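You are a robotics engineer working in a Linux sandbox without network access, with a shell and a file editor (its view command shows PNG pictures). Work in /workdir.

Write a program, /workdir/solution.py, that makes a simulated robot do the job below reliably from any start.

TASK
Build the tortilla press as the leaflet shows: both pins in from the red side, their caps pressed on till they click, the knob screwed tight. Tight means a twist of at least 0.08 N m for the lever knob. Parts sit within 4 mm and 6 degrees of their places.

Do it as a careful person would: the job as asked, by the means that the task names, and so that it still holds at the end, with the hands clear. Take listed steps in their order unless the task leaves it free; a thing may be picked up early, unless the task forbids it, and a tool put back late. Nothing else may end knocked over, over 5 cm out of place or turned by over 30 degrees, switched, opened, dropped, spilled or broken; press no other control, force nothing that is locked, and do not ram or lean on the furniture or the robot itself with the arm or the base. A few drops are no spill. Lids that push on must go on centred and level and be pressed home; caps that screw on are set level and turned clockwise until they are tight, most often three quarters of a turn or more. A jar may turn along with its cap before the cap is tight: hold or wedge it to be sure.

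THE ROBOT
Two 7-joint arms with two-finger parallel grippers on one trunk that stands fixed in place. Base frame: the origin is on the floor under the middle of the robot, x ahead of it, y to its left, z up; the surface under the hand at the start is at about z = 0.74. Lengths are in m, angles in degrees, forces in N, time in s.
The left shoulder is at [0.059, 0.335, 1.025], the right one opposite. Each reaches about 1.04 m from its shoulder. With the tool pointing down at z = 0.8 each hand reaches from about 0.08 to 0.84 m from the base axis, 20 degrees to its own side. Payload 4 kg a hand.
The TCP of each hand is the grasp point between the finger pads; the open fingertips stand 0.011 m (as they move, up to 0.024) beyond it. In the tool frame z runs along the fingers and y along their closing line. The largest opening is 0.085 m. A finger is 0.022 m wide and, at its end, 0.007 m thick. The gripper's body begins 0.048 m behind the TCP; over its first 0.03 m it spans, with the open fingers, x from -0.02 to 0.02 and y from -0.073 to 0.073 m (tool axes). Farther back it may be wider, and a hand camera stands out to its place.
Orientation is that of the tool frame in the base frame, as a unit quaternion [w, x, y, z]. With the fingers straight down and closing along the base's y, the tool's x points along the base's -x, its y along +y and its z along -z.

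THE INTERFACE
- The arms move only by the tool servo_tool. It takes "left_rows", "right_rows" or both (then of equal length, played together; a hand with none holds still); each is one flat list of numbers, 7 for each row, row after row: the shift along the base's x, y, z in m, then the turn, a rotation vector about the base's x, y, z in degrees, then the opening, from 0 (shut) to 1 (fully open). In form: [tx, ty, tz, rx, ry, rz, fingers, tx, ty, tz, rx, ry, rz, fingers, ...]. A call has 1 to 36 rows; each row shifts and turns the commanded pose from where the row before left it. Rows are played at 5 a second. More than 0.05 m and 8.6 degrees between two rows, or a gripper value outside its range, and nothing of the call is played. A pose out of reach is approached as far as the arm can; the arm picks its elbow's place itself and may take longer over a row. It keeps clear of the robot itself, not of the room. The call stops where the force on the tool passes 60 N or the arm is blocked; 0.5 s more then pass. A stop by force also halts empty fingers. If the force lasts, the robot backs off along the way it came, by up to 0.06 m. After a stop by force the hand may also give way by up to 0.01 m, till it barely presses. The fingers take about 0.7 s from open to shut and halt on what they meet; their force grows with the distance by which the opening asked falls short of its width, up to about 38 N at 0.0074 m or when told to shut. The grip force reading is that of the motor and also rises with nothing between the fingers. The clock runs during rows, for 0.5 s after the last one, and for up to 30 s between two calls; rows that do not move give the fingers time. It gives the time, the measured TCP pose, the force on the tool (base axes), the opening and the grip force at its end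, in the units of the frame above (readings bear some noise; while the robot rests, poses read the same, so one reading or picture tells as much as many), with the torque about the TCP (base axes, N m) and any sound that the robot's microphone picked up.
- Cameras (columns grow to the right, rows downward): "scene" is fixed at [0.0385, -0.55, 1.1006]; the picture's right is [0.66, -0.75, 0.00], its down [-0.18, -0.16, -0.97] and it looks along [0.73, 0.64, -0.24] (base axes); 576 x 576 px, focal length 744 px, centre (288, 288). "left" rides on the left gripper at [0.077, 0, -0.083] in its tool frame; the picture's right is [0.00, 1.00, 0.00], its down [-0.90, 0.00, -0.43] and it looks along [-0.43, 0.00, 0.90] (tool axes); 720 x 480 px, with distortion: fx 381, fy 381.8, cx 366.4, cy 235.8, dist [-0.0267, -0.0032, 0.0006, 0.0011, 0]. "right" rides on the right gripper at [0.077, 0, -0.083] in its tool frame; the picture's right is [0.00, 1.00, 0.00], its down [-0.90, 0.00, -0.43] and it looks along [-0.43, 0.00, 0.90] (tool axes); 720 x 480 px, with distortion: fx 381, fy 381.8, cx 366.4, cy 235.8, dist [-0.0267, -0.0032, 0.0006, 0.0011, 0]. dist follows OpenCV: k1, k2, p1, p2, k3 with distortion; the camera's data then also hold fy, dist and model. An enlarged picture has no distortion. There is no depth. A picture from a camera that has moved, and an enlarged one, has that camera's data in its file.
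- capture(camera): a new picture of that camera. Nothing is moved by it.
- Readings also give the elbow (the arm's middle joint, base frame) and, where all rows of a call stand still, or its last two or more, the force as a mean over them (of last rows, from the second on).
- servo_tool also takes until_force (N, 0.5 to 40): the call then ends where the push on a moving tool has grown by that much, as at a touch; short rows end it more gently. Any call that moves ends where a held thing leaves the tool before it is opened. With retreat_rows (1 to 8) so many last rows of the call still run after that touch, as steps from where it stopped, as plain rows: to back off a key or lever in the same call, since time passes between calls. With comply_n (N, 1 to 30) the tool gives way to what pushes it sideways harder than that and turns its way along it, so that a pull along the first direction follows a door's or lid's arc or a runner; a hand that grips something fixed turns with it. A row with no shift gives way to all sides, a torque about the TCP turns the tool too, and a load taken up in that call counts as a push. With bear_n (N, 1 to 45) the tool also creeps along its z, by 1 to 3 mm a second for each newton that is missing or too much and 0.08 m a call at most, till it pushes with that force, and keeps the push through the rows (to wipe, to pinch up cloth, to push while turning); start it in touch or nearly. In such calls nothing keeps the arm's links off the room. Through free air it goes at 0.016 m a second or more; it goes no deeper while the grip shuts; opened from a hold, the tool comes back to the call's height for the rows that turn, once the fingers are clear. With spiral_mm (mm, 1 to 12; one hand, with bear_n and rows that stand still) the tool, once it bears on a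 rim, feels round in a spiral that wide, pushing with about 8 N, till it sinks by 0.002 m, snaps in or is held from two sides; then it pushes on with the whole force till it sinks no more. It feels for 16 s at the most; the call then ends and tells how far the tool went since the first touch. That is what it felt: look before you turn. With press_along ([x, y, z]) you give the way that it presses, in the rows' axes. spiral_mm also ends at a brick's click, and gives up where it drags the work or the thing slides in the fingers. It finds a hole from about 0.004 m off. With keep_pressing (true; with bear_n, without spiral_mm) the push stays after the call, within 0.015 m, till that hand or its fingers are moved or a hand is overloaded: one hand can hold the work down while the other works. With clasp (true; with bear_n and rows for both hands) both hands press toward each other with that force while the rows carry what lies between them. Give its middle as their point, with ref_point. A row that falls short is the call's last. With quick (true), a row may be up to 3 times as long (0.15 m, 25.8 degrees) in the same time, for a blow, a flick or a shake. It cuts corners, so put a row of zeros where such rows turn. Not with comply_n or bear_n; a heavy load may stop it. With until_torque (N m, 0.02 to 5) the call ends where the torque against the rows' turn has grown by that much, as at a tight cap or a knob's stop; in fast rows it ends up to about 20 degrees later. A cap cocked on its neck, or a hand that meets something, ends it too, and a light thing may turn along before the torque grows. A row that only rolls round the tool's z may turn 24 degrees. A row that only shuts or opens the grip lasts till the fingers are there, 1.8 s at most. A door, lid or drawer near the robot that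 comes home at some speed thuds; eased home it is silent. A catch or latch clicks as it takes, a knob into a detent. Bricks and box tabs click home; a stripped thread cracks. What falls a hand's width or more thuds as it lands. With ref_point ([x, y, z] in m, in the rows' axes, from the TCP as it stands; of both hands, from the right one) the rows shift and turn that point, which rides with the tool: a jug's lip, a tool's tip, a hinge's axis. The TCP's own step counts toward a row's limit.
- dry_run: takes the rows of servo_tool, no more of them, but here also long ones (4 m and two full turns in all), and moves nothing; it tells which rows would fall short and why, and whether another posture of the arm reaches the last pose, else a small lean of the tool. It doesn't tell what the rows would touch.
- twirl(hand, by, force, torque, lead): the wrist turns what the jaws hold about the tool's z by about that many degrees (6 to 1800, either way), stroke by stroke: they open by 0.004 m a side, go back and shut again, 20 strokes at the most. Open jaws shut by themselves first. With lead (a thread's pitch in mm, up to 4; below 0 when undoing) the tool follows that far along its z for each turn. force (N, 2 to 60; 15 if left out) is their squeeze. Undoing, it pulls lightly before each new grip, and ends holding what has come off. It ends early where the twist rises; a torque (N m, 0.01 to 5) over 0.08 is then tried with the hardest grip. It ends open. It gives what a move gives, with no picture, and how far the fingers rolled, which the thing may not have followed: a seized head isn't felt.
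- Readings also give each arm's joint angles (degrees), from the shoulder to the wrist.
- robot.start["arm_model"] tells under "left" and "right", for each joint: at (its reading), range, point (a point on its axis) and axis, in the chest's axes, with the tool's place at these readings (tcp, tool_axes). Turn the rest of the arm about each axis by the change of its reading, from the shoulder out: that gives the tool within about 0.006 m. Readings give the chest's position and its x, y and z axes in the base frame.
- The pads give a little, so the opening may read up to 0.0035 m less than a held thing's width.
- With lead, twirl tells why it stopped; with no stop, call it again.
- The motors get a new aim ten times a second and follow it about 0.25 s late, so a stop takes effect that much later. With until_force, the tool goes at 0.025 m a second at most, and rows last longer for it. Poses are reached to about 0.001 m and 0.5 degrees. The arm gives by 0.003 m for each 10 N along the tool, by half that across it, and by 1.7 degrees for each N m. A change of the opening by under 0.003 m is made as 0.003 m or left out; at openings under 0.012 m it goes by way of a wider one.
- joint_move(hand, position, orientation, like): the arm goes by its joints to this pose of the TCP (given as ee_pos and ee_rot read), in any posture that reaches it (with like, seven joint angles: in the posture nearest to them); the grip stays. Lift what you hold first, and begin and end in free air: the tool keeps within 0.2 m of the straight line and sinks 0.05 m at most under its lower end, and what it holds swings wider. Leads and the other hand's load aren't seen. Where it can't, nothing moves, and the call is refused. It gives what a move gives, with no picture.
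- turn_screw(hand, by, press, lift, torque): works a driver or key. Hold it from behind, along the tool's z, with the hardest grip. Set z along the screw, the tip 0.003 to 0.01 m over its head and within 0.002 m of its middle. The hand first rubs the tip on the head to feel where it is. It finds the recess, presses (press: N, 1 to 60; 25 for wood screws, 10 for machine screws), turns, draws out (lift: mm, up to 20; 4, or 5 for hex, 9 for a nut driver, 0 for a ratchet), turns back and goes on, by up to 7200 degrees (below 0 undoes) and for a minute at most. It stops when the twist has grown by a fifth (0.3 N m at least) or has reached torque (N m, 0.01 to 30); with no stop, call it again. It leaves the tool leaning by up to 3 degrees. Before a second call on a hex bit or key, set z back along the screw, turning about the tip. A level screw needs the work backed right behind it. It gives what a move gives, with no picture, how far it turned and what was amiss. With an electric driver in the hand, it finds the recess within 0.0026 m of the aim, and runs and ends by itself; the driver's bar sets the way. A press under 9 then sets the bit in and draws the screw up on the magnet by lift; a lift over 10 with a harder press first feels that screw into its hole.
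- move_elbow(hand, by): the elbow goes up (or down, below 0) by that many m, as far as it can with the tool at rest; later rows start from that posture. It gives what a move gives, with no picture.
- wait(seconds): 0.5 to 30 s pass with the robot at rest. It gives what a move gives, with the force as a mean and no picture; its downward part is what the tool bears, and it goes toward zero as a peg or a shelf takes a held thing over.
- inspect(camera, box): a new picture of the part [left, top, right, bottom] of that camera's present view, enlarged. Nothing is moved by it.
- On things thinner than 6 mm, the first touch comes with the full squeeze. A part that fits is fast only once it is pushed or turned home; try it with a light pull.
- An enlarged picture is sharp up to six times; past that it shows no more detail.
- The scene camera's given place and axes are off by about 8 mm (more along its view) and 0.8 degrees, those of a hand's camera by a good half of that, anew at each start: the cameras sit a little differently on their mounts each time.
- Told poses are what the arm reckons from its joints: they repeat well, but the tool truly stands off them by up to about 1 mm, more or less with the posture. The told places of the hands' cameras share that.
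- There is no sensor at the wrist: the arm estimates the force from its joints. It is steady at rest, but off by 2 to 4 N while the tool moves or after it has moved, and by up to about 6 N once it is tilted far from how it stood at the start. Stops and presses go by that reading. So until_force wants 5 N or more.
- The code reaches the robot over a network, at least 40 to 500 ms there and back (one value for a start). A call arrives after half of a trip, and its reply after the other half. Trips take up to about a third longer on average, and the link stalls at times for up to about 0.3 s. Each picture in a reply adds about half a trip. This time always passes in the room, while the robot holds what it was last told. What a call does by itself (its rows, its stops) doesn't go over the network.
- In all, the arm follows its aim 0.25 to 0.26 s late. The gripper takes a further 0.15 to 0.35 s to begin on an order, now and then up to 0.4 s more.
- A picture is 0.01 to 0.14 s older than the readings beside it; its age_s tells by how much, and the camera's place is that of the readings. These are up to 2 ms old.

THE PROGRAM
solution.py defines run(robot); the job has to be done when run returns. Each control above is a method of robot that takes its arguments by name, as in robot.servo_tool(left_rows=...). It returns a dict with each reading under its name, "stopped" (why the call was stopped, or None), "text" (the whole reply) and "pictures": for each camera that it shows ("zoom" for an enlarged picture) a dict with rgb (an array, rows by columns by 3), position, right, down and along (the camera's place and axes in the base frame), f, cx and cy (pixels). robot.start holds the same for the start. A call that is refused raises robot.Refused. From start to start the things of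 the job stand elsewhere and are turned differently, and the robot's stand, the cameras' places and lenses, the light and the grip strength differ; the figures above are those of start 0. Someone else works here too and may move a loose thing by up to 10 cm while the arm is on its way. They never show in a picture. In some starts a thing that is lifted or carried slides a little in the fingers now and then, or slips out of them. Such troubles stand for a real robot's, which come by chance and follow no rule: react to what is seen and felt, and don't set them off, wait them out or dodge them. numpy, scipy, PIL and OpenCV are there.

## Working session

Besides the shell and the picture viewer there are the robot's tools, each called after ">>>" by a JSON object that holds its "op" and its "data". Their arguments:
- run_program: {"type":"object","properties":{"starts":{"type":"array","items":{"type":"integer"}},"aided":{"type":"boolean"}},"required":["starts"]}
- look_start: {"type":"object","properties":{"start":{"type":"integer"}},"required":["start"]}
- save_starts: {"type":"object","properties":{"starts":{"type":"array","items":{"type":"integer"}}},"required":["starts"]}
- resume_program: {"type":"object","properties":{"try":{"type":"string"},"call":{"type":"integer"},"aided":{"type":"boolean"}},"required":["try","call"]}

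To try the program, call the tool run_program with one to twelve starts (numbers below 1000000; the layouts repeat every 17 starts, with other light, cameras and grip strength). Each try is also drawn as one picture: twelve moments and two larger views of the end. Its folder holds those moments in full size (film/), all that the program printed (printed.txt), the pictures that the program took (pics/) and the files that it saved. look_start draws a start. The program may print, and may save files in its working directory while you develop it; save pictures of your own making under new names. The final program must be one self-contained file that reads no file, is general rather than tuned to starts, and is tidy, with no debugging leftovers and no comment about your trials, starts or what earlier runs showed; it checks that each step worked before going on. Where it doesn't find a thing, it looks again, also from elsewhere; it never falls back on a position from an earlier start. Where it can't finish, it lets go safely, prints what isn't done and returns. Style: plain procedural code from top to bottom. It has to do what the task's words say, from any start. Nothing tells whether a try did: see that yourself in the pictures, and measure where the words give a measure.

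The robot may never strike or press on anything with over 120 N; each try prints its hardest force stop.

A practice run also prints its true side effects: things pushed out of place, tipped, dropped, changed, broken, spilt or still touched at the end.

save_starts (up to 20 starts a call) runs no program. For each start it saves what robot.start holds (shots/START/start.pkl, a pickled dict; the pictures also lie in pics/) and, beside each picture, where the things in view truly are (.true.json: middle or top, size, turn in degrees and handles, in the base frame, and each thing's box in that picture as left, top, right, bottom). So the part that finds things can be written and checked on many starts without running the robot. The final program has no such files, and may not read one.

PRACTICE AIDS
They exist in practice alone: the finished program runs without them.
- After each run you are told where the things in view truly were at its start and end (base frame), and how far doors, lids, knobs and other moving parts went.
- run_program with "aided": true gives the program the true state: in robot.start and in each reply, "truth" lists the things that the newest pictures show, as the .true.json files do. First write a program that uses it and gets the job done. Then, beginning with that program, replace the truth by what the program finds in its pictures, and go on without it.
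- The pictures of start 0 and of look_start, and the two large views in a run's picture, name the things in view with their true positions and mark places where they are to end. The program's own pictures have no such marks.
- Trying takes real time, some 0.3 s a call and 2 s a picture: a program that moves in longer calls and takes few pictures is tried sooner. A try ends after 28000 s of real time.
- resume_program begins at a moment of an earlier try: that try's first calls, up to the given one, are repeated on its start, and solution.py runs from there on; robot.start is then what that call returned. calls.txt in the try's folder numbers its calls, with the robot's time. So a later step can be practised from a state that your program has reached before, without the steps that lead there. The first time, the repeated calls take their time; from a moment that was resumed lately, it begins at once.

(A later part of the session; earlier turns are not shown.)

```bash
cd /workdir && wc -l src/*.py && cat src/1_model.py
```

```text
  350 src/1_model.py
  350 src/2_vision.py
  219 src/3_motion.py
  242 src/4_finding.py
  144 src/5_planning.py
  342 src/6_steps.py
 1647 total
"""Build the tortilla press as its leaflet shows.

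Lengths are in mm and angles in degrees; a pose is a 4 x 4 matrix.  The hand cameras find every
part by matching its edges and paint.  While one hand sets a part the other watches, so that the
part's seat in the fingers is measured against the press before it goes in.
"""
from functools import lru_cache, reduce
from itertools import product

import cv2
import numpy as np
from scipy.spatial import ConvexHull
from scipy.spatial.transform import Rotation


class Trouble(Exception):
    """A step did not go as planned."""


class Moved(Trouble):
    """A part is no longer where it was."""


# ---------------------------------------------------------------- poses

def shift(x=0.0, y=0.0, z=0.0):
    pose = np.eye(4)
    pose[:3, 3] = x, y, z
    return pose


def turn(x=0.0, y=0.0, z=0.0):
    pose = np.eye(4)
    pose[:3, :3] = Rotation.from_rotvec([x, y, z], degrees=True).as_matrix()
    return pose


def turn_of(pose):
    return Rotation.from_matrix(pose[:3, :3]).as_rotvec(degrees=True)


def placed(pose, position):
    pose = pose.copy()
    pose[:3, 3] = position
    return pose


def apply(pose, points):
    return np.asarray(points, float) @ pose[:3, :3].T + pose[:3, 3]


def difference(start, goal):
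    return np.r_[goal[:3, 3] - start[:3, 3], turn_of(goal @ inv(start))]


def stepped(pose, step):
    return placed(turn(*step[3:]) @ pose, pose[:3, 3] + step[:3])


def heading(pose):
    return np.degrees(np.arctan2(pose[1, 0], pose[0, 0]))


AHEAD, UP = np.array([1.0, 0.0, 0.0]), np.array([0.0, 0.0, 1.0])
inv = np.linalg.inv
norm = np.linalg.norm


# ---------------------------------------------------------------- shapes of the kit and the hand

def line(a, b):
    """Samples along an edge: rows of point and direction."""
    a, b = np.array(a, float), np.array(b, float)
    count = int(np.clip(norm(b - a) / 3, 4, 24))
    along = (np.arange(count)[:, None] + 0.7) / (count + 0.4)
    return np.c_[a + along * (b - a), np.tile((b - a) / norm(b - a), (count, 1))]


def oblong(x, y, z, half_x, half_y):
    corners = [(x + i * half_x, y + j * half_y, z) for i, j in ((-1, -1), (1, -1), (1, 1), (-1, 1))]
    return np.vstack([line(corners[i - 1], corners[i]) for i in range(4)])


def ring(centre, radius, axis=2, count=20):
    angle = np.linspace(0, 2 * np.pi, count, endpoint=False)[:, None]
    u, v = np.eye(3)[(axis + 1) % 3], np.eye(3)[(axis + 2) % 3]
    return np.c_[centre + radius * (np.cos(angle) * u + np.sin(angle) * v), np.cos(angle) * v - np.sin(angle) * u]


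def block(xs, ys, zs):
    """The corners of a box."""
    return np.array([(x, y, z) for x in xs for y in ys for z in zs], float)


def block_edges(corners):
    """The edges of a box, drawn in a little for their rounding."""
    corners = corners - 0.15 * np.sign(corners - corners.mean(0))
    return np.vstack([line(corners[i], corners[i | bit]) for i in range(8) for bit in (1, 2, 4) if not i & bit])


def lathe(profile):
    """The corners of a convex turned piece; the profile lists heights with their radii."""
    return np.vstack([ring((0, 0, z), radius, count=16)[:, :3] for z, radius in profile])


def shape(solids, edges, paint=(), profiles=()):
    """Convex solids for hiding and touching, edges and turned outlines for matching, spots of paint."""
    solids = list(solids) + [lathe(profile) for profile in profiles]
    return {
        'corners': solids,
        'planes': [np.unique(ConvexHull(corners).equations.round(5), axis=0) for corners in solids],
        'edges': np.vstack(edges) if edges else np.zeros((0, 6)),
        'profiles': profiles,
        'spots': np.vstack([points[:, :3] for _, points in paint]) if paint else np.zeros((0, 3)),
        'colours': np.array([colour for colour, points in paint for _ in points], int),
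    }


RED, TEAL, YELLOW, DARK = range(4)
BORE = 4.45


def bore(x, y, z):
    """The two mouths of a hole that runs along x through a part 2 x thick: edges and dark spots."""
    return ([ring((side, y, z), BORE, 0) for side in (-x, x)],
            [(DARK, ring((side, y, z), 1.5, 0, 4)) for side in (-x, x)])


def base_shape():
    """The origin is the middle of the top face; the red side faces -x."""
    body = block((-80, 80), (-125, 125), (-26, 0))
    mortises = [(x, y, half) for x in (-21, 21) for y, half in ((98, 9.25), (-98, 12.25))]
    edges = [line((x, -123, 0), (x, 123, 0)) for x in (-79, -71, 79.85)]
    edges += [line((-70, y, 0), (80, y, 0)) for y in (-124.85, 124.85)]
    edges += [oblong(x, y, 0, 6.15, half) for x, y, half in mortises]
    paint = [(RED, line((-75, -120, 0), (-75, 120, 0)))]
    paint += [(DARK, ring((x, y, 0), 3, count=4)) for x, y, _ in mortises]
    return shape([body], edges, paint)


def post_shape(height, hole, tenon):
    """The origin is the middle of the shoulder, with the tenon below it."""
    body = block((-9, 9), (-16, 16), (0, height))
    peg = np.vstack([block((-6, 6), (-tenon, tenon), (-13.7, 0)), block((-4.5, 4.5), (1.5 - tenon, tenon - 1.5), (-16,))])
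    rims, spots = bore(9, 0, hole)
    flanks = [line((x, y, -13.7), (x, y, 0)) for x in (-5.9, 5.9) for y in (0.1 - tenon, tenon - 0.1)]
    tip = [oblong(0, 0, -13.7, 5.9, tenon - 0.1), oblong(0, 0, -15.9, 4.5, tenon - 1.5)]
    return shape([body, peg], [block_edges(body)] + flanks + tip + rims, spots)


def plate_shape():
    """The origin is the middle of the slab's underside; the rib's hole is towards +y."""
    slab = block((-70, 70), (-75, 75), (0, 20))
    rib = block((-11, 11), (-65.5, 107.7), (20, 48))
    rims, spots = bore(11, 92.8, 34)
    flowers = [(RED if y == 0 else TEAL, ring((x, y, 20), 12 if y == 0 else 8, count=8))
               for x in (-41.3, 41.3) for y in (-41.7, 0, 41.7)]
    return shape([slab, rib], [block_edges(slab), block_edges(rib)] + rims, spots + flowers)


def lever_shape():
    """The origin is the middle of the underside; the hole is towards -y and the stud towards +y."""
    bar = block((-11, 11), (-130.4, 130.4), (0, 24))
    rims, spots = bore(11, -114.8, 12)
    stud = lathe([(24, 3), (36, 3)]) + (0, STUD, 0)
    return shape([bar, stud], [block_edges(bar), ring((0, STUD, 35.3), 2.7, count=10)] + rims, spots)


def pin_shape():
    """The origin is under the head; z runs to the tip."""
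    paint = [(RED, ring((0, 0, z), 10, count=12)) for z in (-10, -4)] + [(RED, ring((0, 0, -14), 5, count=6))]
    edges = [ring((0, 0, -13.6), 9.5), ring((0, 0, -0.3), 9.7), ring((0, 0, 75), 1.7, count=8)]
    return shape([], edges, paint, [[(-14, 8.6), (-12.6, 10), (-1, 10), (0, 9)], [(0, 3.7), (70, 3.7), (75, 1.8)]])


def cap_shape():
    """The origin is the middle of the mouth; z runs to the closed end."""
    paint = [(TEAL, ring((0, 0, z), radius, count=10)) for z, radius in ((0, 7.5), (4, 10), (13, 10), (18, 4))]
    edges = [ring((0, 0, 0), 9.3), ring((0, 0, 0), 4.6, count=12), ring((0, 0, 16), 9.95), ring((0, 0, 18), 8)]
    return shape([], edges, paint, [[(0, 9.3), (0.8, 10), (16, 10), (18, 8)]])


def knob_shape():
    """The origin is the middle of the foot."""
    head = [(10, 8.9), (15.6, 14.2), (20.7, 15.8), (27.7, 15.8), (33, 12.2), (35.8, 5.3), (36, 0.5)]
    paint = [(YELLOW, ring((0, 0, z), radius, count=10)) for z, radius in ((4, 10.2), (24, 15.8), (31, 13.6), (35, 7))]
    return shape([], [ring((0, 0, 0), 10.2)], paint, [[(0, 10.2), (5.8, 10.2), (10, 8.9)], head])


def holder_shape():
    """The origin is the middle of the underside."""
    tray = block((-122, 122), (-80, 80), (0, 4))
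    stand = block((27.5, 117.5), (-55, 75), (4, 18))
    cradles = [block((x, x + 5), (y - 8, y + 8), (4, 23)) for x in (-97, -49) for y in (59, 4)]
    cradles += [block((x - 2, x + 20), (-72, -50), (4, 12)) for x in (-104.8, -39.5)]
    return shape([tray, stand] + cradles, [oblong(0, 0, 4, 122, 80), block_edges(stand)])


def board_shape():
    """The board under the kit, with the leaflet behind it; the origin lies under the base's middle."""
    board = block((-162, 100), (-360, 360), (-40, 0))
    table = block((-400, 400), (-700, 700), (-60, -8))
    leaflet = np.vstack([block((125, 260), (-260, 260), (-8,)), block((250, 260), (-260, 260), (260,))])
    return shape([board, table, leaflet], [])


def fingertip(width):
    """How far the fingertips stand beyond the TCP at this opening."""
    return min(24.0, np.sqrt(57.15 ** 2 - (width / 2 - 5.1) ** 2) - 32)


@lru_cache(maxsize=None)
def hand_shape(width):
    """The hand in its tool frame; the camera is the last solid."""
    tip, inner = fingertip(width), width / 2
    solids = []
    for side in (-1, 1):
        mirror = np.array([1, side, 1])
        solids.append(block((-11, 11), (inner, inner + 7.5), (tip - 38, tip)) * mirror)
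        solids.append(np.vstack([block((-11, 11), (inner + 5, inner + 12), (tip - 18,)),
                                 block((-14, 14), (inner + 3, inner + 21), (tip - 40,)),
                                 block((-14, 14), (inner + 4, inner + 32), (tip - 62,))]) * mirror)
        solids.append(np.vstack([block((-19, 19), (inner + 2, inner + 30), (tip - 50,)),
                                 block((-19, 19), (5, max(66, inner + 31)), (-88,))]) * mirror)
    solids.append(np.vstack([block((-22, 22), (-30, 30), (-55,)), lathe([(-85, 42), (-140, 44)])]))
    solids.append(lathe([(-140, 48), (-330, 48)]))
    solids.append(block((-72, -30), (-18, 18), (-130, -80)))
    solids.append(block((40, 100), (-20, 20), (-125, -76)))
    return shape(solids, [])


BOARD = 748     # the height of the board's top
STUD = 114.5    # from the lever's middle to its stud
SHAPES = {
    'board': board_shape(), 'base': base_shape(), 'holder': holder_shape(), 'plate': plate_shape(), 'lever': lever_shape(),
    'knob': knob_shape(), 'short post': post_shape(47, 34, 9), 'tall post': post_shape(76, 60, 12),
    'pin': pin_shape(), 'cap': cap_shape(),
}
ALONG_X = turn(y=90)

# The seats of the holder, and the places of the parts on the base (the knob's is on the lever).
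SEATS = {
    'short post 1': shift(100, 50, 22), 'short post 2': shift(45, 50, 22),
    'tall post 1': shift(100, -30, 22), 'tall post 2': shift(45, -30, 22),
    'pin 1': shift(-100, 59, 22) @ ALONG_X, 'pin 2': shift(-100, 4, 22) @ ALONG_X,
    'cap 1': shift(-104.8, -61, 20) @ ALONG_X, 'cap 2': shift(-39.5, -61, 20) @ ALONG_X,
}
PLACES = {
    'short post 1': shift(21, 98, 0), 'short post 2': shift(-21, 98, 0),
    'tall post 1': shift(21, -98, 0), 'tall post 2': shift(-21, -98, 0),
    'plate': shift(0, 5.2, 0), 'lever': shift(0, 16.8, 48), 'knob': shift(0, STUD, 24),
    'pin 1': shift(-30, 98, 34) @ ALONG_X, 'pin 2': shift(-30, -98, 60) @ ALONG_X,
    'cap 1': shift(31, 98, 34) @ ALONG_X, 'cap 2': shift(31, -98, 60) @ ALONG_X,
}

# How much a part may shift and turn in its seat or place, in its own axes.
PLAY = {
    'short post': [0.25, 0.25, 0.15, 0.6, 0.6, 0.8], 'tall post': [0.25, 0.25, 0.15, 0.6, 0.6, 0.8],
    'plate': [1, 1.5, 0.15, 0.1, 0.1, 1], 'lever': [1, 1.5, 0.3, 0.2, 0.3, 1], 'knob': [0.3, 0.3, 1, 0.5, 0.5, 1],
    'pin': [0.5, 0.5, 1.5, 0.5, 0.5, 1], 'cap': [0.5, 0.5, 1.5, 0.5, 0.5, 1],
}

# The ways in which a part comes to rest on a flat top.
POST_RESTS = [turn(y=90), turn(x=90), turn()]
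RESTS = {
    'short post': POST_RESTS, 'tall post': POST_RESTS, 'plate': [turn()],
    'lever': [turn(), turn(y=90), turn(y=-90), turn(x=90)],
    'pin': [turn(y=95)], 'cap': [turn(y=90), turn(), turn(x=180)], 'knob': [turn(), turn(y=78)],
}


def kind(name):
    return name.rstrip(' 12')


def carrier_of(name):
    return 'lever' if name == 'knob' else 'base'


def hull_of(name):
    return np.vstack(SHAPES[kind(name)]['corners'])


def centre_of(name):
    """The middle of a part, in its own axes."""
    return (hull_of(name).min(axis=0) + hull_of(name).max(axis=0)) / 2


def centred(name, pose, point):
    """A part turned as in this pose, with its middle at a point."""
    return shift(*point - apply(pose, centre_of(name))) @ pose


def spins(name):
    """The turns about its own z that leave a part looking the same."""
    step = 12 if SHAPES[kind(name)]['profiles'] else 180 if 'post' in name else 360
    return [turn(z=angle) for angle in range(0, 360, step)]


# ---------------------------------------------------------------- what is known of the scene

HANDS = ('left', 'right')
parts = {}       # name -> (what it rides on: None, a hand or another part; its pose on that)
readings = {}    # the robot's newest readings
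openings = {}    # hand -> the opening last asked of it
aims = {}        # hand -> the pose last asked of it
cameras = {}     # hand -> its camera's lens and told place on the tool
mounts = {}      # hand -> how its camera truly sits, against that told place
fastened = []    # the parts that have been felt or heard to go home
mounted = []     # and those that have then been seen in their places
barred = []      # hands with tool poses that have not served for the part in question


def tool(hand):
    w, x, y, z = readings[hand + '_ee_rot']
    pose = shift(*np.array(readings[hand + '_ee_pos']) * 1000)
    pose[:3, :3] = Rotation.from_quat([x, y, z, w]).as_matrix()
    return pose


def width(hand):
    return readings[hand + '_grip_width'] * 1000


def where(name):
    if name is None:
        return np.eye(4)
    if name in HANDS:
        return tool(name)
    parent, pose = parts[name]
    return where(parent) @ pose


def put(name, pose, parent=None):
    parts[name] = (parent, inv(where(parent)) @ pose)


def move_to(name, pose):
    put(name, pose, parts[name][0])


def place_of(name):
    return where(carrier_of(name)) @ PLACES[name]


def family(name):
    """A part with all that rides on it."""
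    return [name] + [member for child in parts if parts[child][0] == name for member in family(child)]
```

```bash
cd /workdir && cat src/3_motion.py
```

```text
# ---------------------------------------------------------------- moving

def aim(tilt, azimuth=0.0, roll=0.0):
    """The tool with its camera on the upper side, tilted from straight down towards the azimuth."""
    return turn(z=azimuth) @ turn(x=roll) @ turn(y=-tilt) @ turn(x=180)


def raised(pose, by):
    return shift(z=by) @ pose


def other_hand(hand):
    return HANDS[1 - HANDS.index(hand)]


def load(hand):
    """The part that this hand holds, or None."""
    return next((name for name in parts if parts[name][0] == hand), None)


def force(hand):
    return np.array(readings[hand + '_contact_force'], float)


def heed(reply):
    """Take in a reply's readings, and notice a part that has left the fingers."""
    readings.update({key: value for key, value in reply.items() if key != 'pictures'})
    for hand in HANDS:
        name = load(hand)
        if name and openings[hand] == 0 and width(hand) < 2.5:
            put(name, where(name))
            raise Moved(f'the {name} slipped out of the {hand} hand')
    return reply


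def asked(hand):
    """The pose that the arm is following: the one last asked, as far as the readings bear it out."""
    lag = difference(aims.get(hand, tool(hand)), tool(hand))
    return tool(hand) if norm(lag) > 2 else stepped(tool(hand), -0.75 * lag)


def play(robot, steps, rest=0, **options):
    """Play each hand's steps (shift and turn), then so many rows at rest; the last call's reply."""
    count = max(len(rows) for rows in steps.values()) + rest
    for first in range(0, count, 36):
        for hand, rows in steps.items():
            rows = (list(rows) + [np.zeros(6)] * count)[first:min(first + 36, count)]
            aims[hand] = reduce(stepped, rows, asked(hand))
            options[hand + '_rows'] = [float(value) for row in rows
                                       for value in (*row[:3] / 1000, *row[3:], openings[hand] / 85)]
        reply = heed(robot.servo_tool(**options))
        if reply['stopped']:
            aims.clear()
            break
    return reply


def steps_along(hand, route, stride=40.0):
    """Steps from where the hand is through these poses, with a halt at each corner."""
    steps = []
    for start, goal in zip([asked(hand)] + route, route):
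        leg = difference(start, goal)
        count = int(np.ceil(max(norm(leg[:3]) / stride, norm(leg[3:]) / 8)))
        if count:
            steps += [leg / count] * count + [np.zeros(6)]
    return steps[:-1] or [np.zeros(6)]


def go(robot, hand, goal, stride=40.0, rest=0, **options):
    return play(robot, {hand: steps_along(hand, [goal], stride)}, rest, **options)


def miss(hand, goal):
    """How far the hand is from a pose, with a degree counting as a millimetre."""
    return norm(difference(tool(hand), goal))


def open_to(robot, hand, opening):
    openings[hand] = min(opening, 85)
    play(robot, {hand: [np.zeros(6)]})


def stretch(hand, poses):
    """How far the wrist is from the shoulder; the arm is straight at 735."""
    return norm(poses[..., :3, 3] - 310 * poses[..., :3, 2] - SHOULDERS[hand], axis=-1)


def bodies(members):
    """Shapes at poses, as one table of planes and one of corners, with where each solid starts in them."""
    planes = [solid for pose, form in members for solid in solids_of(pose, form, 0)]
    corners = [apply(pose, solid) for pose, form in members for solid in form['corners']]
    return [(np.vstack(group), np.cumsum([0] + [len(solid) for solid in group[:-1]])) for group in (planes, corners)]


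def gap(one, other):
    """The least distance between two sets of bodies, or a little less; below zero where they overlap."""
    tables = []
    for ((planes, plane_starts), _), (_, (corners, corner_starts)) in ((one, other), (other, one)):
        heights = np.minimum.reduceat(planes[:, :3] @ corners.T + planes[:, 3:], corner_starts, axis=1)
        tables.append(np.maximum.reduceat(heights, plane_starts, axis=0))
    return np.maximum(tables[0], tables[1].T).min()


def hand_bodies(hand, pose, opening=None):
    """The hand at a pose, with what it holds."""
    name = load(hand)
    held = [(pose @ parts[name][1], SHAPES[kind(name)])] if name else []
    return bodies([(pose, hand_shape(round(width(hand) if opening is None else opening)))] + held)


def standing(but=None):
    """The bodies of all that stands on the table; but gives parts another pose, or None to leave them out."""
    poses = {name: where(name) for name in parts if parts[name][0] not in HANDS} | (but or {})
    return bodies([(pose, SHAPES[kind(name)]) for name, pose in poses.items() if pose is not None])


def between(start, goal):
    leg = difference(start, goal)
    shares = np.linspace(0, 1, int(max(norm(leg[:3]) / 12, norm(leg[3:]) / 4)) + 2)
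    return [stepped(start, leg * share) for share in shares]


def swing(robot, hand, pose):
    """Go to a pose in free air by the joints, ending with the elbow up and the wrist unwound."""
    x, y, z, w = Rotation.from_matrix(pose[:3, :3]).as_quat().tolist()
    try:
        return heed(robot.joint_move(hand=hand, position=(pose[:3, 3] / 1000).tolist(), orientation=[w, x, y, z], like=EASY))
    except robot.Refused:
        return go(robot, hand, pose)


def travel(robot, hand, goal, unwind=False):
    """Go to a pose over whatever stands between; the other hand makes way where it must."""
    start, other, things = tool(hand), other_hand(hand), standing()
    unwind = unwind or norm(difference(start, goal)[3:]) > (100 if load(hand) else 12)
    for height in np.arange(max(start[2, 3], goal[2, 3]), 1200, 10):
        route = [raised(start, height - start[2, 3]), raised(goal, height - goal[2, 3]), goal]
        if all(gap(hand_bodies(hand, pose), things) > (60 if unwind else 14) for pose in between(*route[:2])):
            break
    neighbour = hand_bodies(other, tool(other))
    crowded = any(gap(hand_bodies(hand, pose), neighbour) < 15 for pose in between(*route[:2]) + [goal])
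    if crowded and not load(other) and goal is not PARKED[hand]:
        park(robot, other)
    if unwind:
        check(go(robot, hand, route[0], stride=45))
        check(swing(robot, hand, route[1]))
        route = [goal]
    check(play(robot, {hand: steps_along(hand, route, 20 if load(hand) else 45)}, rest=1))


def check(reply):
    if reply['stopped']:
        raise Trouble(f'a hand was stopped on its way ({reply["stopped"]})')


def park(robot, hand):
    if miss(hand, PARKED[hand]) > 20:
        travel(robot, hand, PARKED[hand])


def arrive(robot, hand, goal):
    """Travel to a pose that has to be reached, if need be in another posture and with more room."""
    travel(robot, hand, goal)
    if miss(hand, goal) > 5:
        if not load(other_hand(hand)):
            park(robot, other_hand(hand))
        travel(robot, hand, goal, unwind=True)
    if miss(hand, goal) > 5:
        barred.append((hand, goal))
        raise Trouble(f'the {hand} hand cannot reach its place')


EASY = [0, 45, 0, 85, 0, 10, 0]     # joint angles with the elbow up and the wrist in the middle of its range
SIDES = {'left': 1, 'right': -1}
SHOULDERS = {hand: np.array([60, 335 * side, 1025]) for hand, side in SIDES.items()}
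EASY_AIMS = {hand: aim(25, -45 * side) for hand, side in SIDES.items()}
PARKED = {hand: shift(420, 500 * side, 1000) @ aim(30) for hand, side in SIDES.items()}


# ---------------------------------------------------------------- looking

def outlook(hand, pose):
    """The camera of a hand whose tool stands at this pose, in the form of a picture's."""
    return {**cameras[hand], 'told': pose @ cameras[hand]['told']}


def look(robot, hand, points=None):
    """A new picture by this hand's camera, enlarged round the points where that gains something."""
    if points is not None:
        view = outlook(hand, tool(hand))
        size = np.array(view['size'])
        pixels = np.clip(project(view, points)[0], 0, size)
        share = max(0.2, ((np.ptp(pixels, axis=0) + 16) / size).max())
        if share < 0.8:
            corner = np.clip((pixels.min(axis=0) + pixels.max(axis=0) - size * share) / 2, 0, size * (1 - share))
            box = [int(value) for value in (*corner, *(corner + size * share))]
            return prepare(heed(robot.inspect(camera=hand, box=box))['pictures']['zoom'], hand)
    return prepare(heed(robot.capture(camera=hand))['pictures'][hand], hand)


def facing(hand, point, tilt, azimuth, distance):
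    """The tool pose from which the camera has a point just above the middle of its picture."""
    pose = aim(tilt, azimuth)
    return placed(pose, point - apply(pose, apply(cameras[hand]['told'], (0, -0.12 * distance, distance))))


def viewpoints(hand, point, azimuths, keep_clear=()):
    """Free tool poses on the hand's own side from which its camera sees a point, the best first."""
    other, things = other_hand(hand), standing()
    neighbours = [hand_bodies(other, pose, max(width(other), 50)) for pose in (tool(other), *keep_clear)]
    for azimuth in azimuths:
        for distance, tilt in ((250, 74), (290, 74), (330, 74), (290, 60), (350, 60)):
            pose = facing(hand, point, tilt, -SIDES[hand] * azimuth, distance)
            body = hand_bodies(hand, pose, 85)
            if stretch(hand, pose) < 715 and gap(body, things) > 15 and all(gap(body, near) > 25 for near in neighbours):
                yield pose
                break
```

```bash
cd /workdir && cat src/5_planning.py
```

```text
# ---------------------------------------------------------------- choosing a grip

# Where a part can be pinched, the usual spot first: the spot, along which of its axes, and the width there.
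ACROSS_X, ACROSS_Y, ACROSS_Z = turn(z=-90), turn(), turn(x=90)
POST_SIDES = ((ACROSS_Y, 32), (ACROSS_X, 18))
PINCHES = {
    'short post': [((0, 0, z), *side) for side in POST_SIDES for z in (33, 22, 9)]
                  + [((0, 0, -15), ACROSS_Y, 18), ((0, 0, 15.5), ACROSS_Z, 63)],
    'tall post': [((0, 0, z), *side) for side in POST_SIDES for z in (62, 48, 28, 9)] + [((0, 0, -15), ACROSS_Y, 24)],
    'plate': [((0, y, 38), ACROSS_X, 22) for y in (4.5, -20, 30)],
    'lever': [((0, y, 12), *side) for side in ((ACROSS_X, 22), (ACROSS_Z, 24)) for y in (-50, 0, 40)],
    'pin': [((0, 0, z), ACROSS_Y, size) for z, size in ((-13.7, 20), (-7, 20), (20, 7), (45, 7))],
    'cap': [((0, 0, z), ACROSS_Y, 20) for z in (18.2, 12, 5)] + [((4, 0, 9), ACROSS_Z, 18)],
    'knob': [((0, 0, 24), ACROSS_Y, 31), ((3, 0, 18), ACROSS_Z, 36)],
}
# The usual grip: the hand, its tilt and how far the fingertips pass the spot; last, by how much
# the tilt may differ in a grip that is to set the part.
USUAL = {
    'short post': ('right', 38, 12, 100), 'tall post': ('right', 25, 12, 100),
    'plate': ('left', 12, 12, 45), 'lever': ('left', 25, 4, 45),
    'pin': ('right', 115, 5, 35), 'cap': ('right', 110, 2, 20), 'knob': ('left', 0, 17, 0),
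}
# The way that a part comes from, in the base's axes; how far out it first meets the press, and where it first halts.
WAYS = {
    'short post': (UP, 16, 36), 'tall post': (UP, 16, 36), 'plate': (UP, 27, 87), 'lever': (UP, 28, 48),
    'pin': (-AHEAD, 75, 95), 'cap': (AHEAD, 14, 28), 'knob': (UP, 12, 32),
}
# Flat tops on which a part can be set down to take it another way.
SHELVES = [('base', (-25, 0, 0)), ('board', (-120, 20, 0)), ('board', (-25, 240, 0)), ('board', (-120, 212, 0))]
SLACK = 12      # by how much the fingers open round a part


@lru_cache(maxsize=None)
def grips(name):
    """The ways to hold a part, the usual one first."""
    usual_hand, usual_tilt, usual_depth, lean = USUAL[kind(name)]
    pinches = PINCHES[kind(name)]
    ways = [(usual_hand, 0, usual_tilt, usual_depth)]
    ways += product(HANDS, range(len(pinches)), range(-165, 181, 15), (12, 6, 1))
    found = []
    for hand, index, tilt, depth in ways:
        spot, across, size = pinches[index]
        sets = abs(tilt - usual_tilt) <= lean and across is not ACROSS_Z
        found.append({'hand': hand, 'size': size, 'sets': sets, 'cost': index - depth / 3,
                      'pose': shift(*spot) @ across @ aim(tilt) @ shift(z=depth - fingertip(size))})
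    return found


def drawn_back(pose, by):
    """A tool pose drawn back upwards, in the plane of the pads."""
    way = UP - pose[:3, 1] * pose[2, 1]
    return shift(*by * way / norm(way)) @ pose


def way_out(name, by):
    return shift(*where('base')[:3, :3] @ WAYS[kind(name)][0] * by)


def angle_between(poses, other):
    return np.degrees(np.arccos(np.clip(((poses[..., :3, :3] * other[:3, :3]).sum(axis=(-1, -2)) - 1) / 2, -1, 1)))


def awkwardness(hand, poses):
    """How ill these tool poses suit an arm; infinite for those that are not to be used."""
    cost = angle_between(poses, EASY_AIMS[hand]) / 30 + 15 * abs(poses[:, 2, 1]) + 4 * poses[:, 2, 2]
    cost += np.maximum(stretch(hand, poses) - 690, 0) / 10
    usable = (poses[:, 2, 2] < -0.45) & (abs(poses[:, 2, 1]) < 0.62) & (stretch(hand, poses) < 728)
    return np.where(usable, cost, np.inf)


def holds(name, pose, choices, slack=SLACK, least=0.5, setting=False):
    """For each grip that has room and reach with a part in this pose: its cost, its two tool poses and the slack."""
    far = {other: None for other in parts if other != 'board' and norm(middle_of(other) - pose[:3, 3]) > 260}
    things, turns, found = standing(but={**far, name: pose}), np.array(spins(name)), {}
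    for index, grip in enumerate(choices):
        costs = awkwardness(grip['hand'], pose @ turns @ grip['pose'])
        for best in np.argsort(costs)[:6]:
            if costs[best] == np.inf or (setting and not grip['sets']):
                break
            there = pose @ turns[best] @ grip['pose']
            if any(hand == grip['hand'] and norm(difference(there, bad) / (110, 110, 110, 9, 9, 9)) < 1 for hand, bad in barred):
                continue
            before = way_out(name, WAYS[kind(name)][2]) @ there if setting else drawn_back(there, 30)
            form = hand_shape(grip['size'] + slack)
            room = gap(bodies([(there, form)]), things)
            if room > least and stretch(grip['hand'], before) < 734 and gap(bodies([(before, form)]), things) > least:
                found[index] = (costs[best] + max(0, 5 - room) + SLACK - slack, turns[best] @ grip['pose'], there, slack)
                break
    return found


def squared(name, pose):
    """A turned piece's pose spun until its y lies level; any other part's pose as it is."""
    if not SHAPES[kind(name)]['profiles']:
        return pose
    reference = (AHEAD if abs(pose[2, 2]) > 0.95 else -UP) @ pose[:3, :3]
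    return pose @ turn(z=np.degrees(np.arctan2(reference[1], reference[0])))


def stopovers(name):
    """Free poses in which a part can rest on the way, each with its cost."""
    things = standing(but={name: None})
    for (rank, (top, spot)), (shakiness, rest) in product(enumerate(SHELVES), enumerate(RESTS[kind(name)])):
        point = apply(where(top), spot)
        for yaw in range(0, 360, 45):
            pose = centred(name, turn(z=yaw) @ rest, point)
            pose = raised(pose, point[2] - apply(pose, hull_of(name))[:, 2].min())
            if gap(bodies([(raised(pose, 7), SHAPES[kind(name)])]), things) > 6:
                yield rank + 5 * shakiness, pose


def link(choices, one, other):
    """The best grip that serves in two poses: its cost and its number."""
    return min(((choices[index]['cost'] + one[index][0] + other[index][0] + angle_between(one[index][2], other[index][2]) / 30,
                 index) for index in one if index in other), default=(np.inf, None))


def plan(name):
    """The next move that gets a part to its place.

    It is a grip, with the tool's pose on the part at the start and at the end, and the pose in which
    the part is to rest on the way (None if it goes straight in).
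    """
    for choices in (grips(name)[:1], grips(name)):
        here = holds(name, where(name), choices, slack=5) | holds(name, where(name), choices)
        targets = [(0, None, holds(name, place_of(name), choices, least=-1, setting=True))]
        if link(choices, here, targets[0][2])[1] is not None:
            break
    else:
        here = here or holds(name, where(name), choices, slack=5, least=-4)
        resting = [(cost, pose, holds(name, pose, choices)) for cost, pose in stopovers(name) if here]
        for _ in range(3):
            targets = [(cost + min((rest + link(choices, held, then)[0] for rest, _, then in targets), default=np.inf), pose, held)
                       for cost, pose, held in resting]
            targets = [target for target in targets if target[0] < np.inf]
            if any(link(choices, here, held)[1] is not None for _, _, held in targets):
                break
        else:
            raise Trouble(f'no grip is found for the {name}')
    _, stopover, there = min(targets, key=lambda target: target[0] + link(choices, here, target[2])[0])
    index = link(choices, here, there)[1]
    return {**choices[index], 'start': here[index][1], 'slack': here[index][3], 'end': there[index][1], 'stopover': stopover}
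```

```bash
cd /workdir && cat src/6_steps.py
```

```text
# ---------------------------------------------------------------- taking and putting down

def feel(robot, hand, goal, limit=7):
    """Go gently to a pose until something is in the way; how far it still is."""
    left = norm(difference(tool(hand), goal)[:3])
    for _ in range(4):
        before, stopped = left, go(robot, hand, goal, stride=5, until_force=limit)['stopped']
        left = norm(difference(tool(hand), goal)[:3])
        if not stopped or before - left < 1.5:
            break
    return left


def take(robot, name, move):
    """Grip a part, looking at it on the way down and again before the fingers close."""
    hand, grip, size = move['hand'], move['start'], move['size']
    for _ in range(2):
        openings[hand] = size + move['slack']
        arrive(robot, hand, drawn_back(where(name) @ grip, 50))
        if not still_there([look(robot, hand, corners_of(name, margin=25))], name):
            raise Moved(f'the {name} is not where it was')
        go(robot, hand, drawn_back(where(name) @ grip, 38))
        blocked = feel(robot, hand, where(name) @ grip) > 3
        if not still_there([look(robot, hand)], name) or blocked or miss(hand, where(name) @ grip) > 5:
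            continue
        if miss(hand, where(name) @ grip) > 1.5:
            go(robot, hand, where(name) @ grip)
        open_to(robot, hand, 0)
        if -2.5 < width(hand) - size < 1.4:
            put(name, tool(hand) @ inv(move['end']), hand)
            return
        open_to(robot, hand, size + move['slack'])
    barred.append((hand, where(name) @ grip))
    raise Trouble(f'the {name} cannot be gripped that way')


def let_go(robot, name, parent):
    hand = parts[name][0]
    put(name, where(name), parent)
    open_to(robot, hand, width(hand) + SLACK)
    go(robot, hand, drawn_back(tool(hand), 45), stride=15)


def set_aside(robot, name, pose):
    """Set a held part down on a flat top, in this pose."""
    hand = parts[name][0]
    arrive(robot, hand, raised(pose @ inv(parts[name][1]), 30))
    measure_held([look(robot, hand)], name)
    go(robot, hand, raised(pose @ inv(parts[name][1]), 16), stride=10)
    feel(robot, hand, raised(pose @ inv(parts[name][1]), -1), limit=6)
    let_go(robot, name, None)


def free_hands(robot):
    """Put down what is held, in the press or on a flat top, and lift both hands clear."""
    for hand in HANDS:
        name = load(hand)
        if not name:
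            go(robot, hand, raised(tool(hand), 30), stride=15)
        elif engaged(name):
            let_go(robot, name, carrier_of(name))
        else:
            grip = [{'hand': hand, 'size': round(width(hand)), 'pose': inv(parts[name][1])}]
            options = [(cost + hold[0] + angle_between(hold[2], tool(hand)) / 30, hold[2] @ parts[name][1])
                       for cost, pose in stopovers(name) for hold in holds(name, pose, grip).values()]
            if options:
                set_aside(robot, name, min(options, key=lambda option: option[0])[1])
            else:
                feel(robot, hand, raised(tool(hand), BOARD - 8 - corners_of(name)[:, 2].min()), limit=6)
                let_go(robot, name, None)


# ---------------------------------------------------------------- lining a part up with the press

# From which sides the other hand watches, the best first.
WATCH = {'short post': (60, 40, 80), 'tall post': (60, 40, 80), 'plate': (55, 35, 75), 'lever': (45, 25, 65),
         'pin': (60, 75, 45), 'cap': (80, 70, 90), 'knob': (50, 30, 70)}


def goal_for(name, out=0.0):
    """The tool pose that has a held part this far out of its place; the plate keeps off the short posts."""
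    aside = shift(*where('base')[:3, 1] * (-5 if name == 'plate' and out > 5 else 0))
    return aside @ way_out(name, out) @ place_of(name) @ inv(parts[name][1])


def how_far_out(name):
    return where('base')[:3, :3] @ WAYS[kind(name)][0] @ (where(name) - place_of(name))[:3, 3]


def engaged(name):
    """Whether a part is already in the press, in line with its place."""
    out, place = how_far_out(name), place_of(name)
    aside = norm((way_out(name, -out) @ where(name) - place)[:3, 3])
    if name in ('plate', 'lever'):
        return -3 < out < WAYS[name][1] - 4 and aside < 15 and angle_between(where(name), place) < 5
    return -4 < out < WAYS[kind(name)][1] - 3 and aside < 5 and where(name)[:3, 2] @ place[:3, 2] > 0.98


def region(name):
    """The stretch of the press where a part goes in."""
    return np.vstack([corners_of(name, place_of(name), 22), corners_of(name, margin=8)])


def watch(robot, name, observer, skip=0):
    """Send the free hand to where it sees a part go in."""
    keep_clear = [goal_for(name, out) for out in (WAYS[kind(name)][2], 0)] if parts[name][0] in HANDS else []
    poses = list(viewpoints(observer, region(name).mean(axis=0), WATCH[kind(name)], keep_clear))
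    if not poses:
        raise Trouble(f'there is no place from which to watch the {name}')
    openings[observer] = 85
    if miss(observer, poses[skip % len(poses)]) > 12:
        travel(robot, observer, poses[skip % len(poses)])


def measure(robot, name, whole=False):
    """Measure a held part against the press, with both cameras and from another side if need be."""
    hand = parts[name][0]
    observer = other_hand(hand)
    for attempt in range(4):
        if attempt:
            watch(robot, name, observer, attempt)
        if (whole or attempt) and not track([look(robot, observer)], 'base', far=attempt > 0):
            continue
        shots = [look(robot, eye, region(name)) for eye in (hand, observer)]
        if track(shots[1:], 'base') and measure_held(shots, name):
            fit(shots, {**with_riders('base', [3, 3, 1.2, 0.15, 0.15, 1]), name: held_leeway(name)})
            return
    raise Trouble(f'the {name} is not seen against the press')


def line_up(robot, name, attempt):
    """Bring a held part just before its place, measuring it at two halts on the way."""
    hand, (_, mouth, halt) = parts[name][0], WAYS[kind(name)]
    if miss(hand, goal_for(name, halt)) > 4:
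        arrive(robot, hand, goal_for(name, halt))
    watch(robot, name, other_hand(hand), attempt // 2)
    measure(robot, name, whole=True)
    for _ in range(3):
        if gap(bodies([(goal_for(name), hand_shape(round(width(hand))))]), standing()) < -2.5:
            raise Trouble(f'the {name} has slid too far in the fingers')
        route = [goal_for(name, out) for out in (halt - 4, mouth + 10)]
        check(play(robot, {hand: steps_along(hand, route, stride=10)}, rest=1))
        measure(robot, name)
        if miss(hand, goal_for(name, mouth + 10)) < 3:
            break
    # After a miss the aim is shifted a little, to one side and then to the other.
    aside = where('base')[:3, :3] @ np.cross(WAYS[kind(name)][0], (0, 1, 0)) * (0, 0, 0.8, -0.8, 1.5, -1.5)[attempt]
    put(name, shift(*aside) @ where(name), hand)
    go(robot, hand, goal_for(name, mouth + 3.5))


# ---------------------------------------------------------------- putting a part in

def set_down(robot, name):
    """Lower a post, the plate or the lever into its place; whether it went in."""
    hand = parts[name][0]
    stages = {'plate': (8, 4, 1, -1), 'lever': (1, -1)}.get(name, (-1,))
    if all(feel(robot, hand, goal_for(name, out)) < 3 for out in stages if out < how_far_out(name) + 2):
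        return True
    measure(robot, name)
    return engaged(name)


def push_pin(robot, name):
    """Push a pin through in stages, watching that it gains on the press; whether it got there."""
    hand = parts[name][0]
    for out in (62, 47, 23, 1):
        for _ in range(2):
            if how_far_out(name) > out + 2.5:
                feel(robot, hand, goal_for(name, out), limit=9)
                track([look(robot, other_hand(hand), region(name))], 'base')
        if how_far_out(name) > out + 2.5:
            return False
    return True


def snapped(reply):
    return 'snap' in reply['text'] or 'click' in reply['text']


def press_cap(robot, name):
    """Back the pin's head with the other hand's fingertips and press the cap on; whether it clicked."""
    hand = parts[name][0]
    backer, axis = other_hand(hand), where('base')[:3, 0]
    backing = place_of(name.replace('cap', 'pin')) @ inv(ALONG_X) @ shift(-14) @ aim(68) @ shift(-9, 0, -24)
    openings[backer] = 0
    arrive(robot, backer, shift(*-14 * axis) @ backing)
    feel(robot, backer, shift(*-axis) @ backing)
    lines, unloaded = {side: tool(side) for side in HANDS}, force(hand)
    ordered, most = {side: np.zeros(6) for side in HANDS}, 0.9 * readings[hand + '_grip_force']
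    for _ in range(45):
        # The arms give under the load, so each step also leads both hands back to their lines.
        steps = {side: difference(tool(side), lines[side]) for side in HANDS}
        steps[hand][:3] -= axis * (axis @ steps[hand][:3] + 2)
        reply = play(robot, {side: [steps[side]] for side in HANDS})
        ordered = {side: ordered[side] + steps[side] for side in HANDS}
        clicked = snapped(reply)
        if clicked or reply['stopped'] or axis @ (force(hand) - unloaded) > most or how_far_out(name) < -8:
            break
    if not reply['stopped']:
        strain = {side: ordered[side] - difference(lines[side], tool(side)) for side in HANDS}
        clicked |= snapped(play(robot, {side: [-strain[side] / 6] * 6 for side in HANDS}))
    go(robot, backer, shift(*-25 * axis) @ tool(backer))
    return clicked


def screw_knob(robot, name):
    """Set the knob on the stud and turn it until the twist rises twice running; whether it stands on the stud."""
    hand = parts[name][0]
    if feel(robot, hand, goal_for(name), limit=6) > 9.5:
        return False
    over = raised(place_of(name), 3) @ grips(name)[0]['pose']
    over = turned(over, [heading(tool(hand)) - heading(over)])[0]
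    opening, rises = width(hand) + SLACK, 0
    put(name, where(name), 'lever')
    open_to(robot, hand, opening)
    go(robot, hand, over)
    for _ in range(12):
        reply = heed(robot.twirl(hand=hand, by=360, force=20, torque=0.15, lead=1))
        rises = rises + 1 if 'twist' in (reply['stopped'] or '') else 0
        openings[hand] = opening
        go(robot, hand, over)
        if rises > 1 and reply['fingers rolled'] < 60:
            move_to(name, place_of(name))
            return True
        if reply['stopped'] and not rises:
            break
    raise Trouble('the knob does not get tight')


def put_in(robot, name):
    """Put a held part into its place, let it go and measure how it sits."""
    hand = parts[name][0]
    insert = {'pin': push_pin, 'cap': press_cap, 'knob': screw_knob}.get(kind(name), set_down)
    for attempt in range(6):
        if attempt or not engaged(name):
            line_up(robot, name, attempt)
        else:
            watch(robot, name, other_hand(hand))
        if insert(robot, name):
            break
        check(go(robot, hand, goal_for(name, WAYS[kind(name)][2]), stride=8))
    else:
        raise Trouble(f'the {name} does not go in')
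    fastened.append(name)
    if load(hand):
        let_go(robot, name, carrier_of(name))
    else:
        go(robot, hand, raised(tool(hand), 45), stride=15)
    for attempt in range(3):
        if attempt or kind(name) == 'cap':
            watch(robot, name, other_hand(hand), attempt)
        shots = [look(robot, eye, region(name)) for eye in (hand, other_hand(hand))]
        if track(shots, 'base') and still_there(shots, name, place_of(name)):
            return
    raise Moved(f'the {name} is not seen on the press')


def is_done(name, tolerance):
    """Whether a part is in its place: a cap or the knob made fast, a hole in line with those of the posts."""
    distance = apart(name, where(name), place_of(name))
    if kind(name) in ('cap', 'knob'):
        return name in fastened and distance < 9
    if name in ('plate', 'lever'):
        hole = apply(inv(PLACES[name]) @ PLACES['pin 1' if name == 'plate' else 'pin 2'], (0, 0, 30))
        if abs(where('base')[:3, 1] @ (apply(where(name), hole) - apply(place_of(name), hole))) > tolerance:
            return False
    return distance < 2.5 + tolerance


# ---------------------------------------------------------------- the job

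ORDER = ('short post 1', 'short post 2', 'tall post 1', 'tall post 2', 'plate', 'pin 1', 'cap 1',
         'lever', 'pin 2', 'cap 2', 'knob')


def persist(step, *arguments, times=2):
    """Take a step, and take it afresh after trouble."""
    for _ in range(times - 1):
        try:
            return step(*arguments)
        except Trouble as trouble:
            print(f'Trying again, as {trouble}.')
    return step(*arguments)


def advance(robot, name, move):
    """Take a part and put it into its place, or down where it can be taken in a better way."""
    take(robot, name, move)
    if move['stopover'] is not None or not engaged(name):
        check(go(robot, move['hand'], raised(tool(move['hand']), 24), stride=8))
    if move['stopover'] is None:
        put_in(robot, name)
    else:
        set_aside(robot, name, move['stopover'])
        if not still_there([look(robot, move['hand'])], name):
            raise Moved(f'the {name} does not rest as it was put down')


def recover(robot, name):
    persist(free_hands, robot, times=3)
    find_again(robot, name)


def mount(robot, name):
    """Bring a part into its place and see that it sits there, starting afresh after any trouble."""
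    barred.clear()
    for attempt in range(10):
        move_to(name, squared(name, where(name)))
        move = plan(name)
        try:
            advance(robot, name, move)
        except Trouble as trouble:
            print(f'Starting afresh, as {trouble}.')
            persist(recover, robot, name)
        if is_done(name, 1 + 0.1 * attempt):
            put(name, where(name), carrier_of(name))
            mounted.append(name)
            return
    raise Trouble(f'the {name} could not be mounted')


def withdraw(robot):
    free_hands(robot)
    for hand in HANDS:
        park(robot, hand)


def run(robot):
    try:
        wake(robot)
        persist(survey, robot, times=3)
        for name in ORDER:
            mount(robot, name)
    except (Trouble, robot.Refused) as trouble:
        print(f'Giving up, as {trouble}. Not done: {", ".join(ORDER[len(mounted):])}.')
    try:
        persist(withdraw, robot, times=3)
    except (Trouble, robot.Refused) as trouble:
        print(f'The hands are not clear, as {trouble}.')
```

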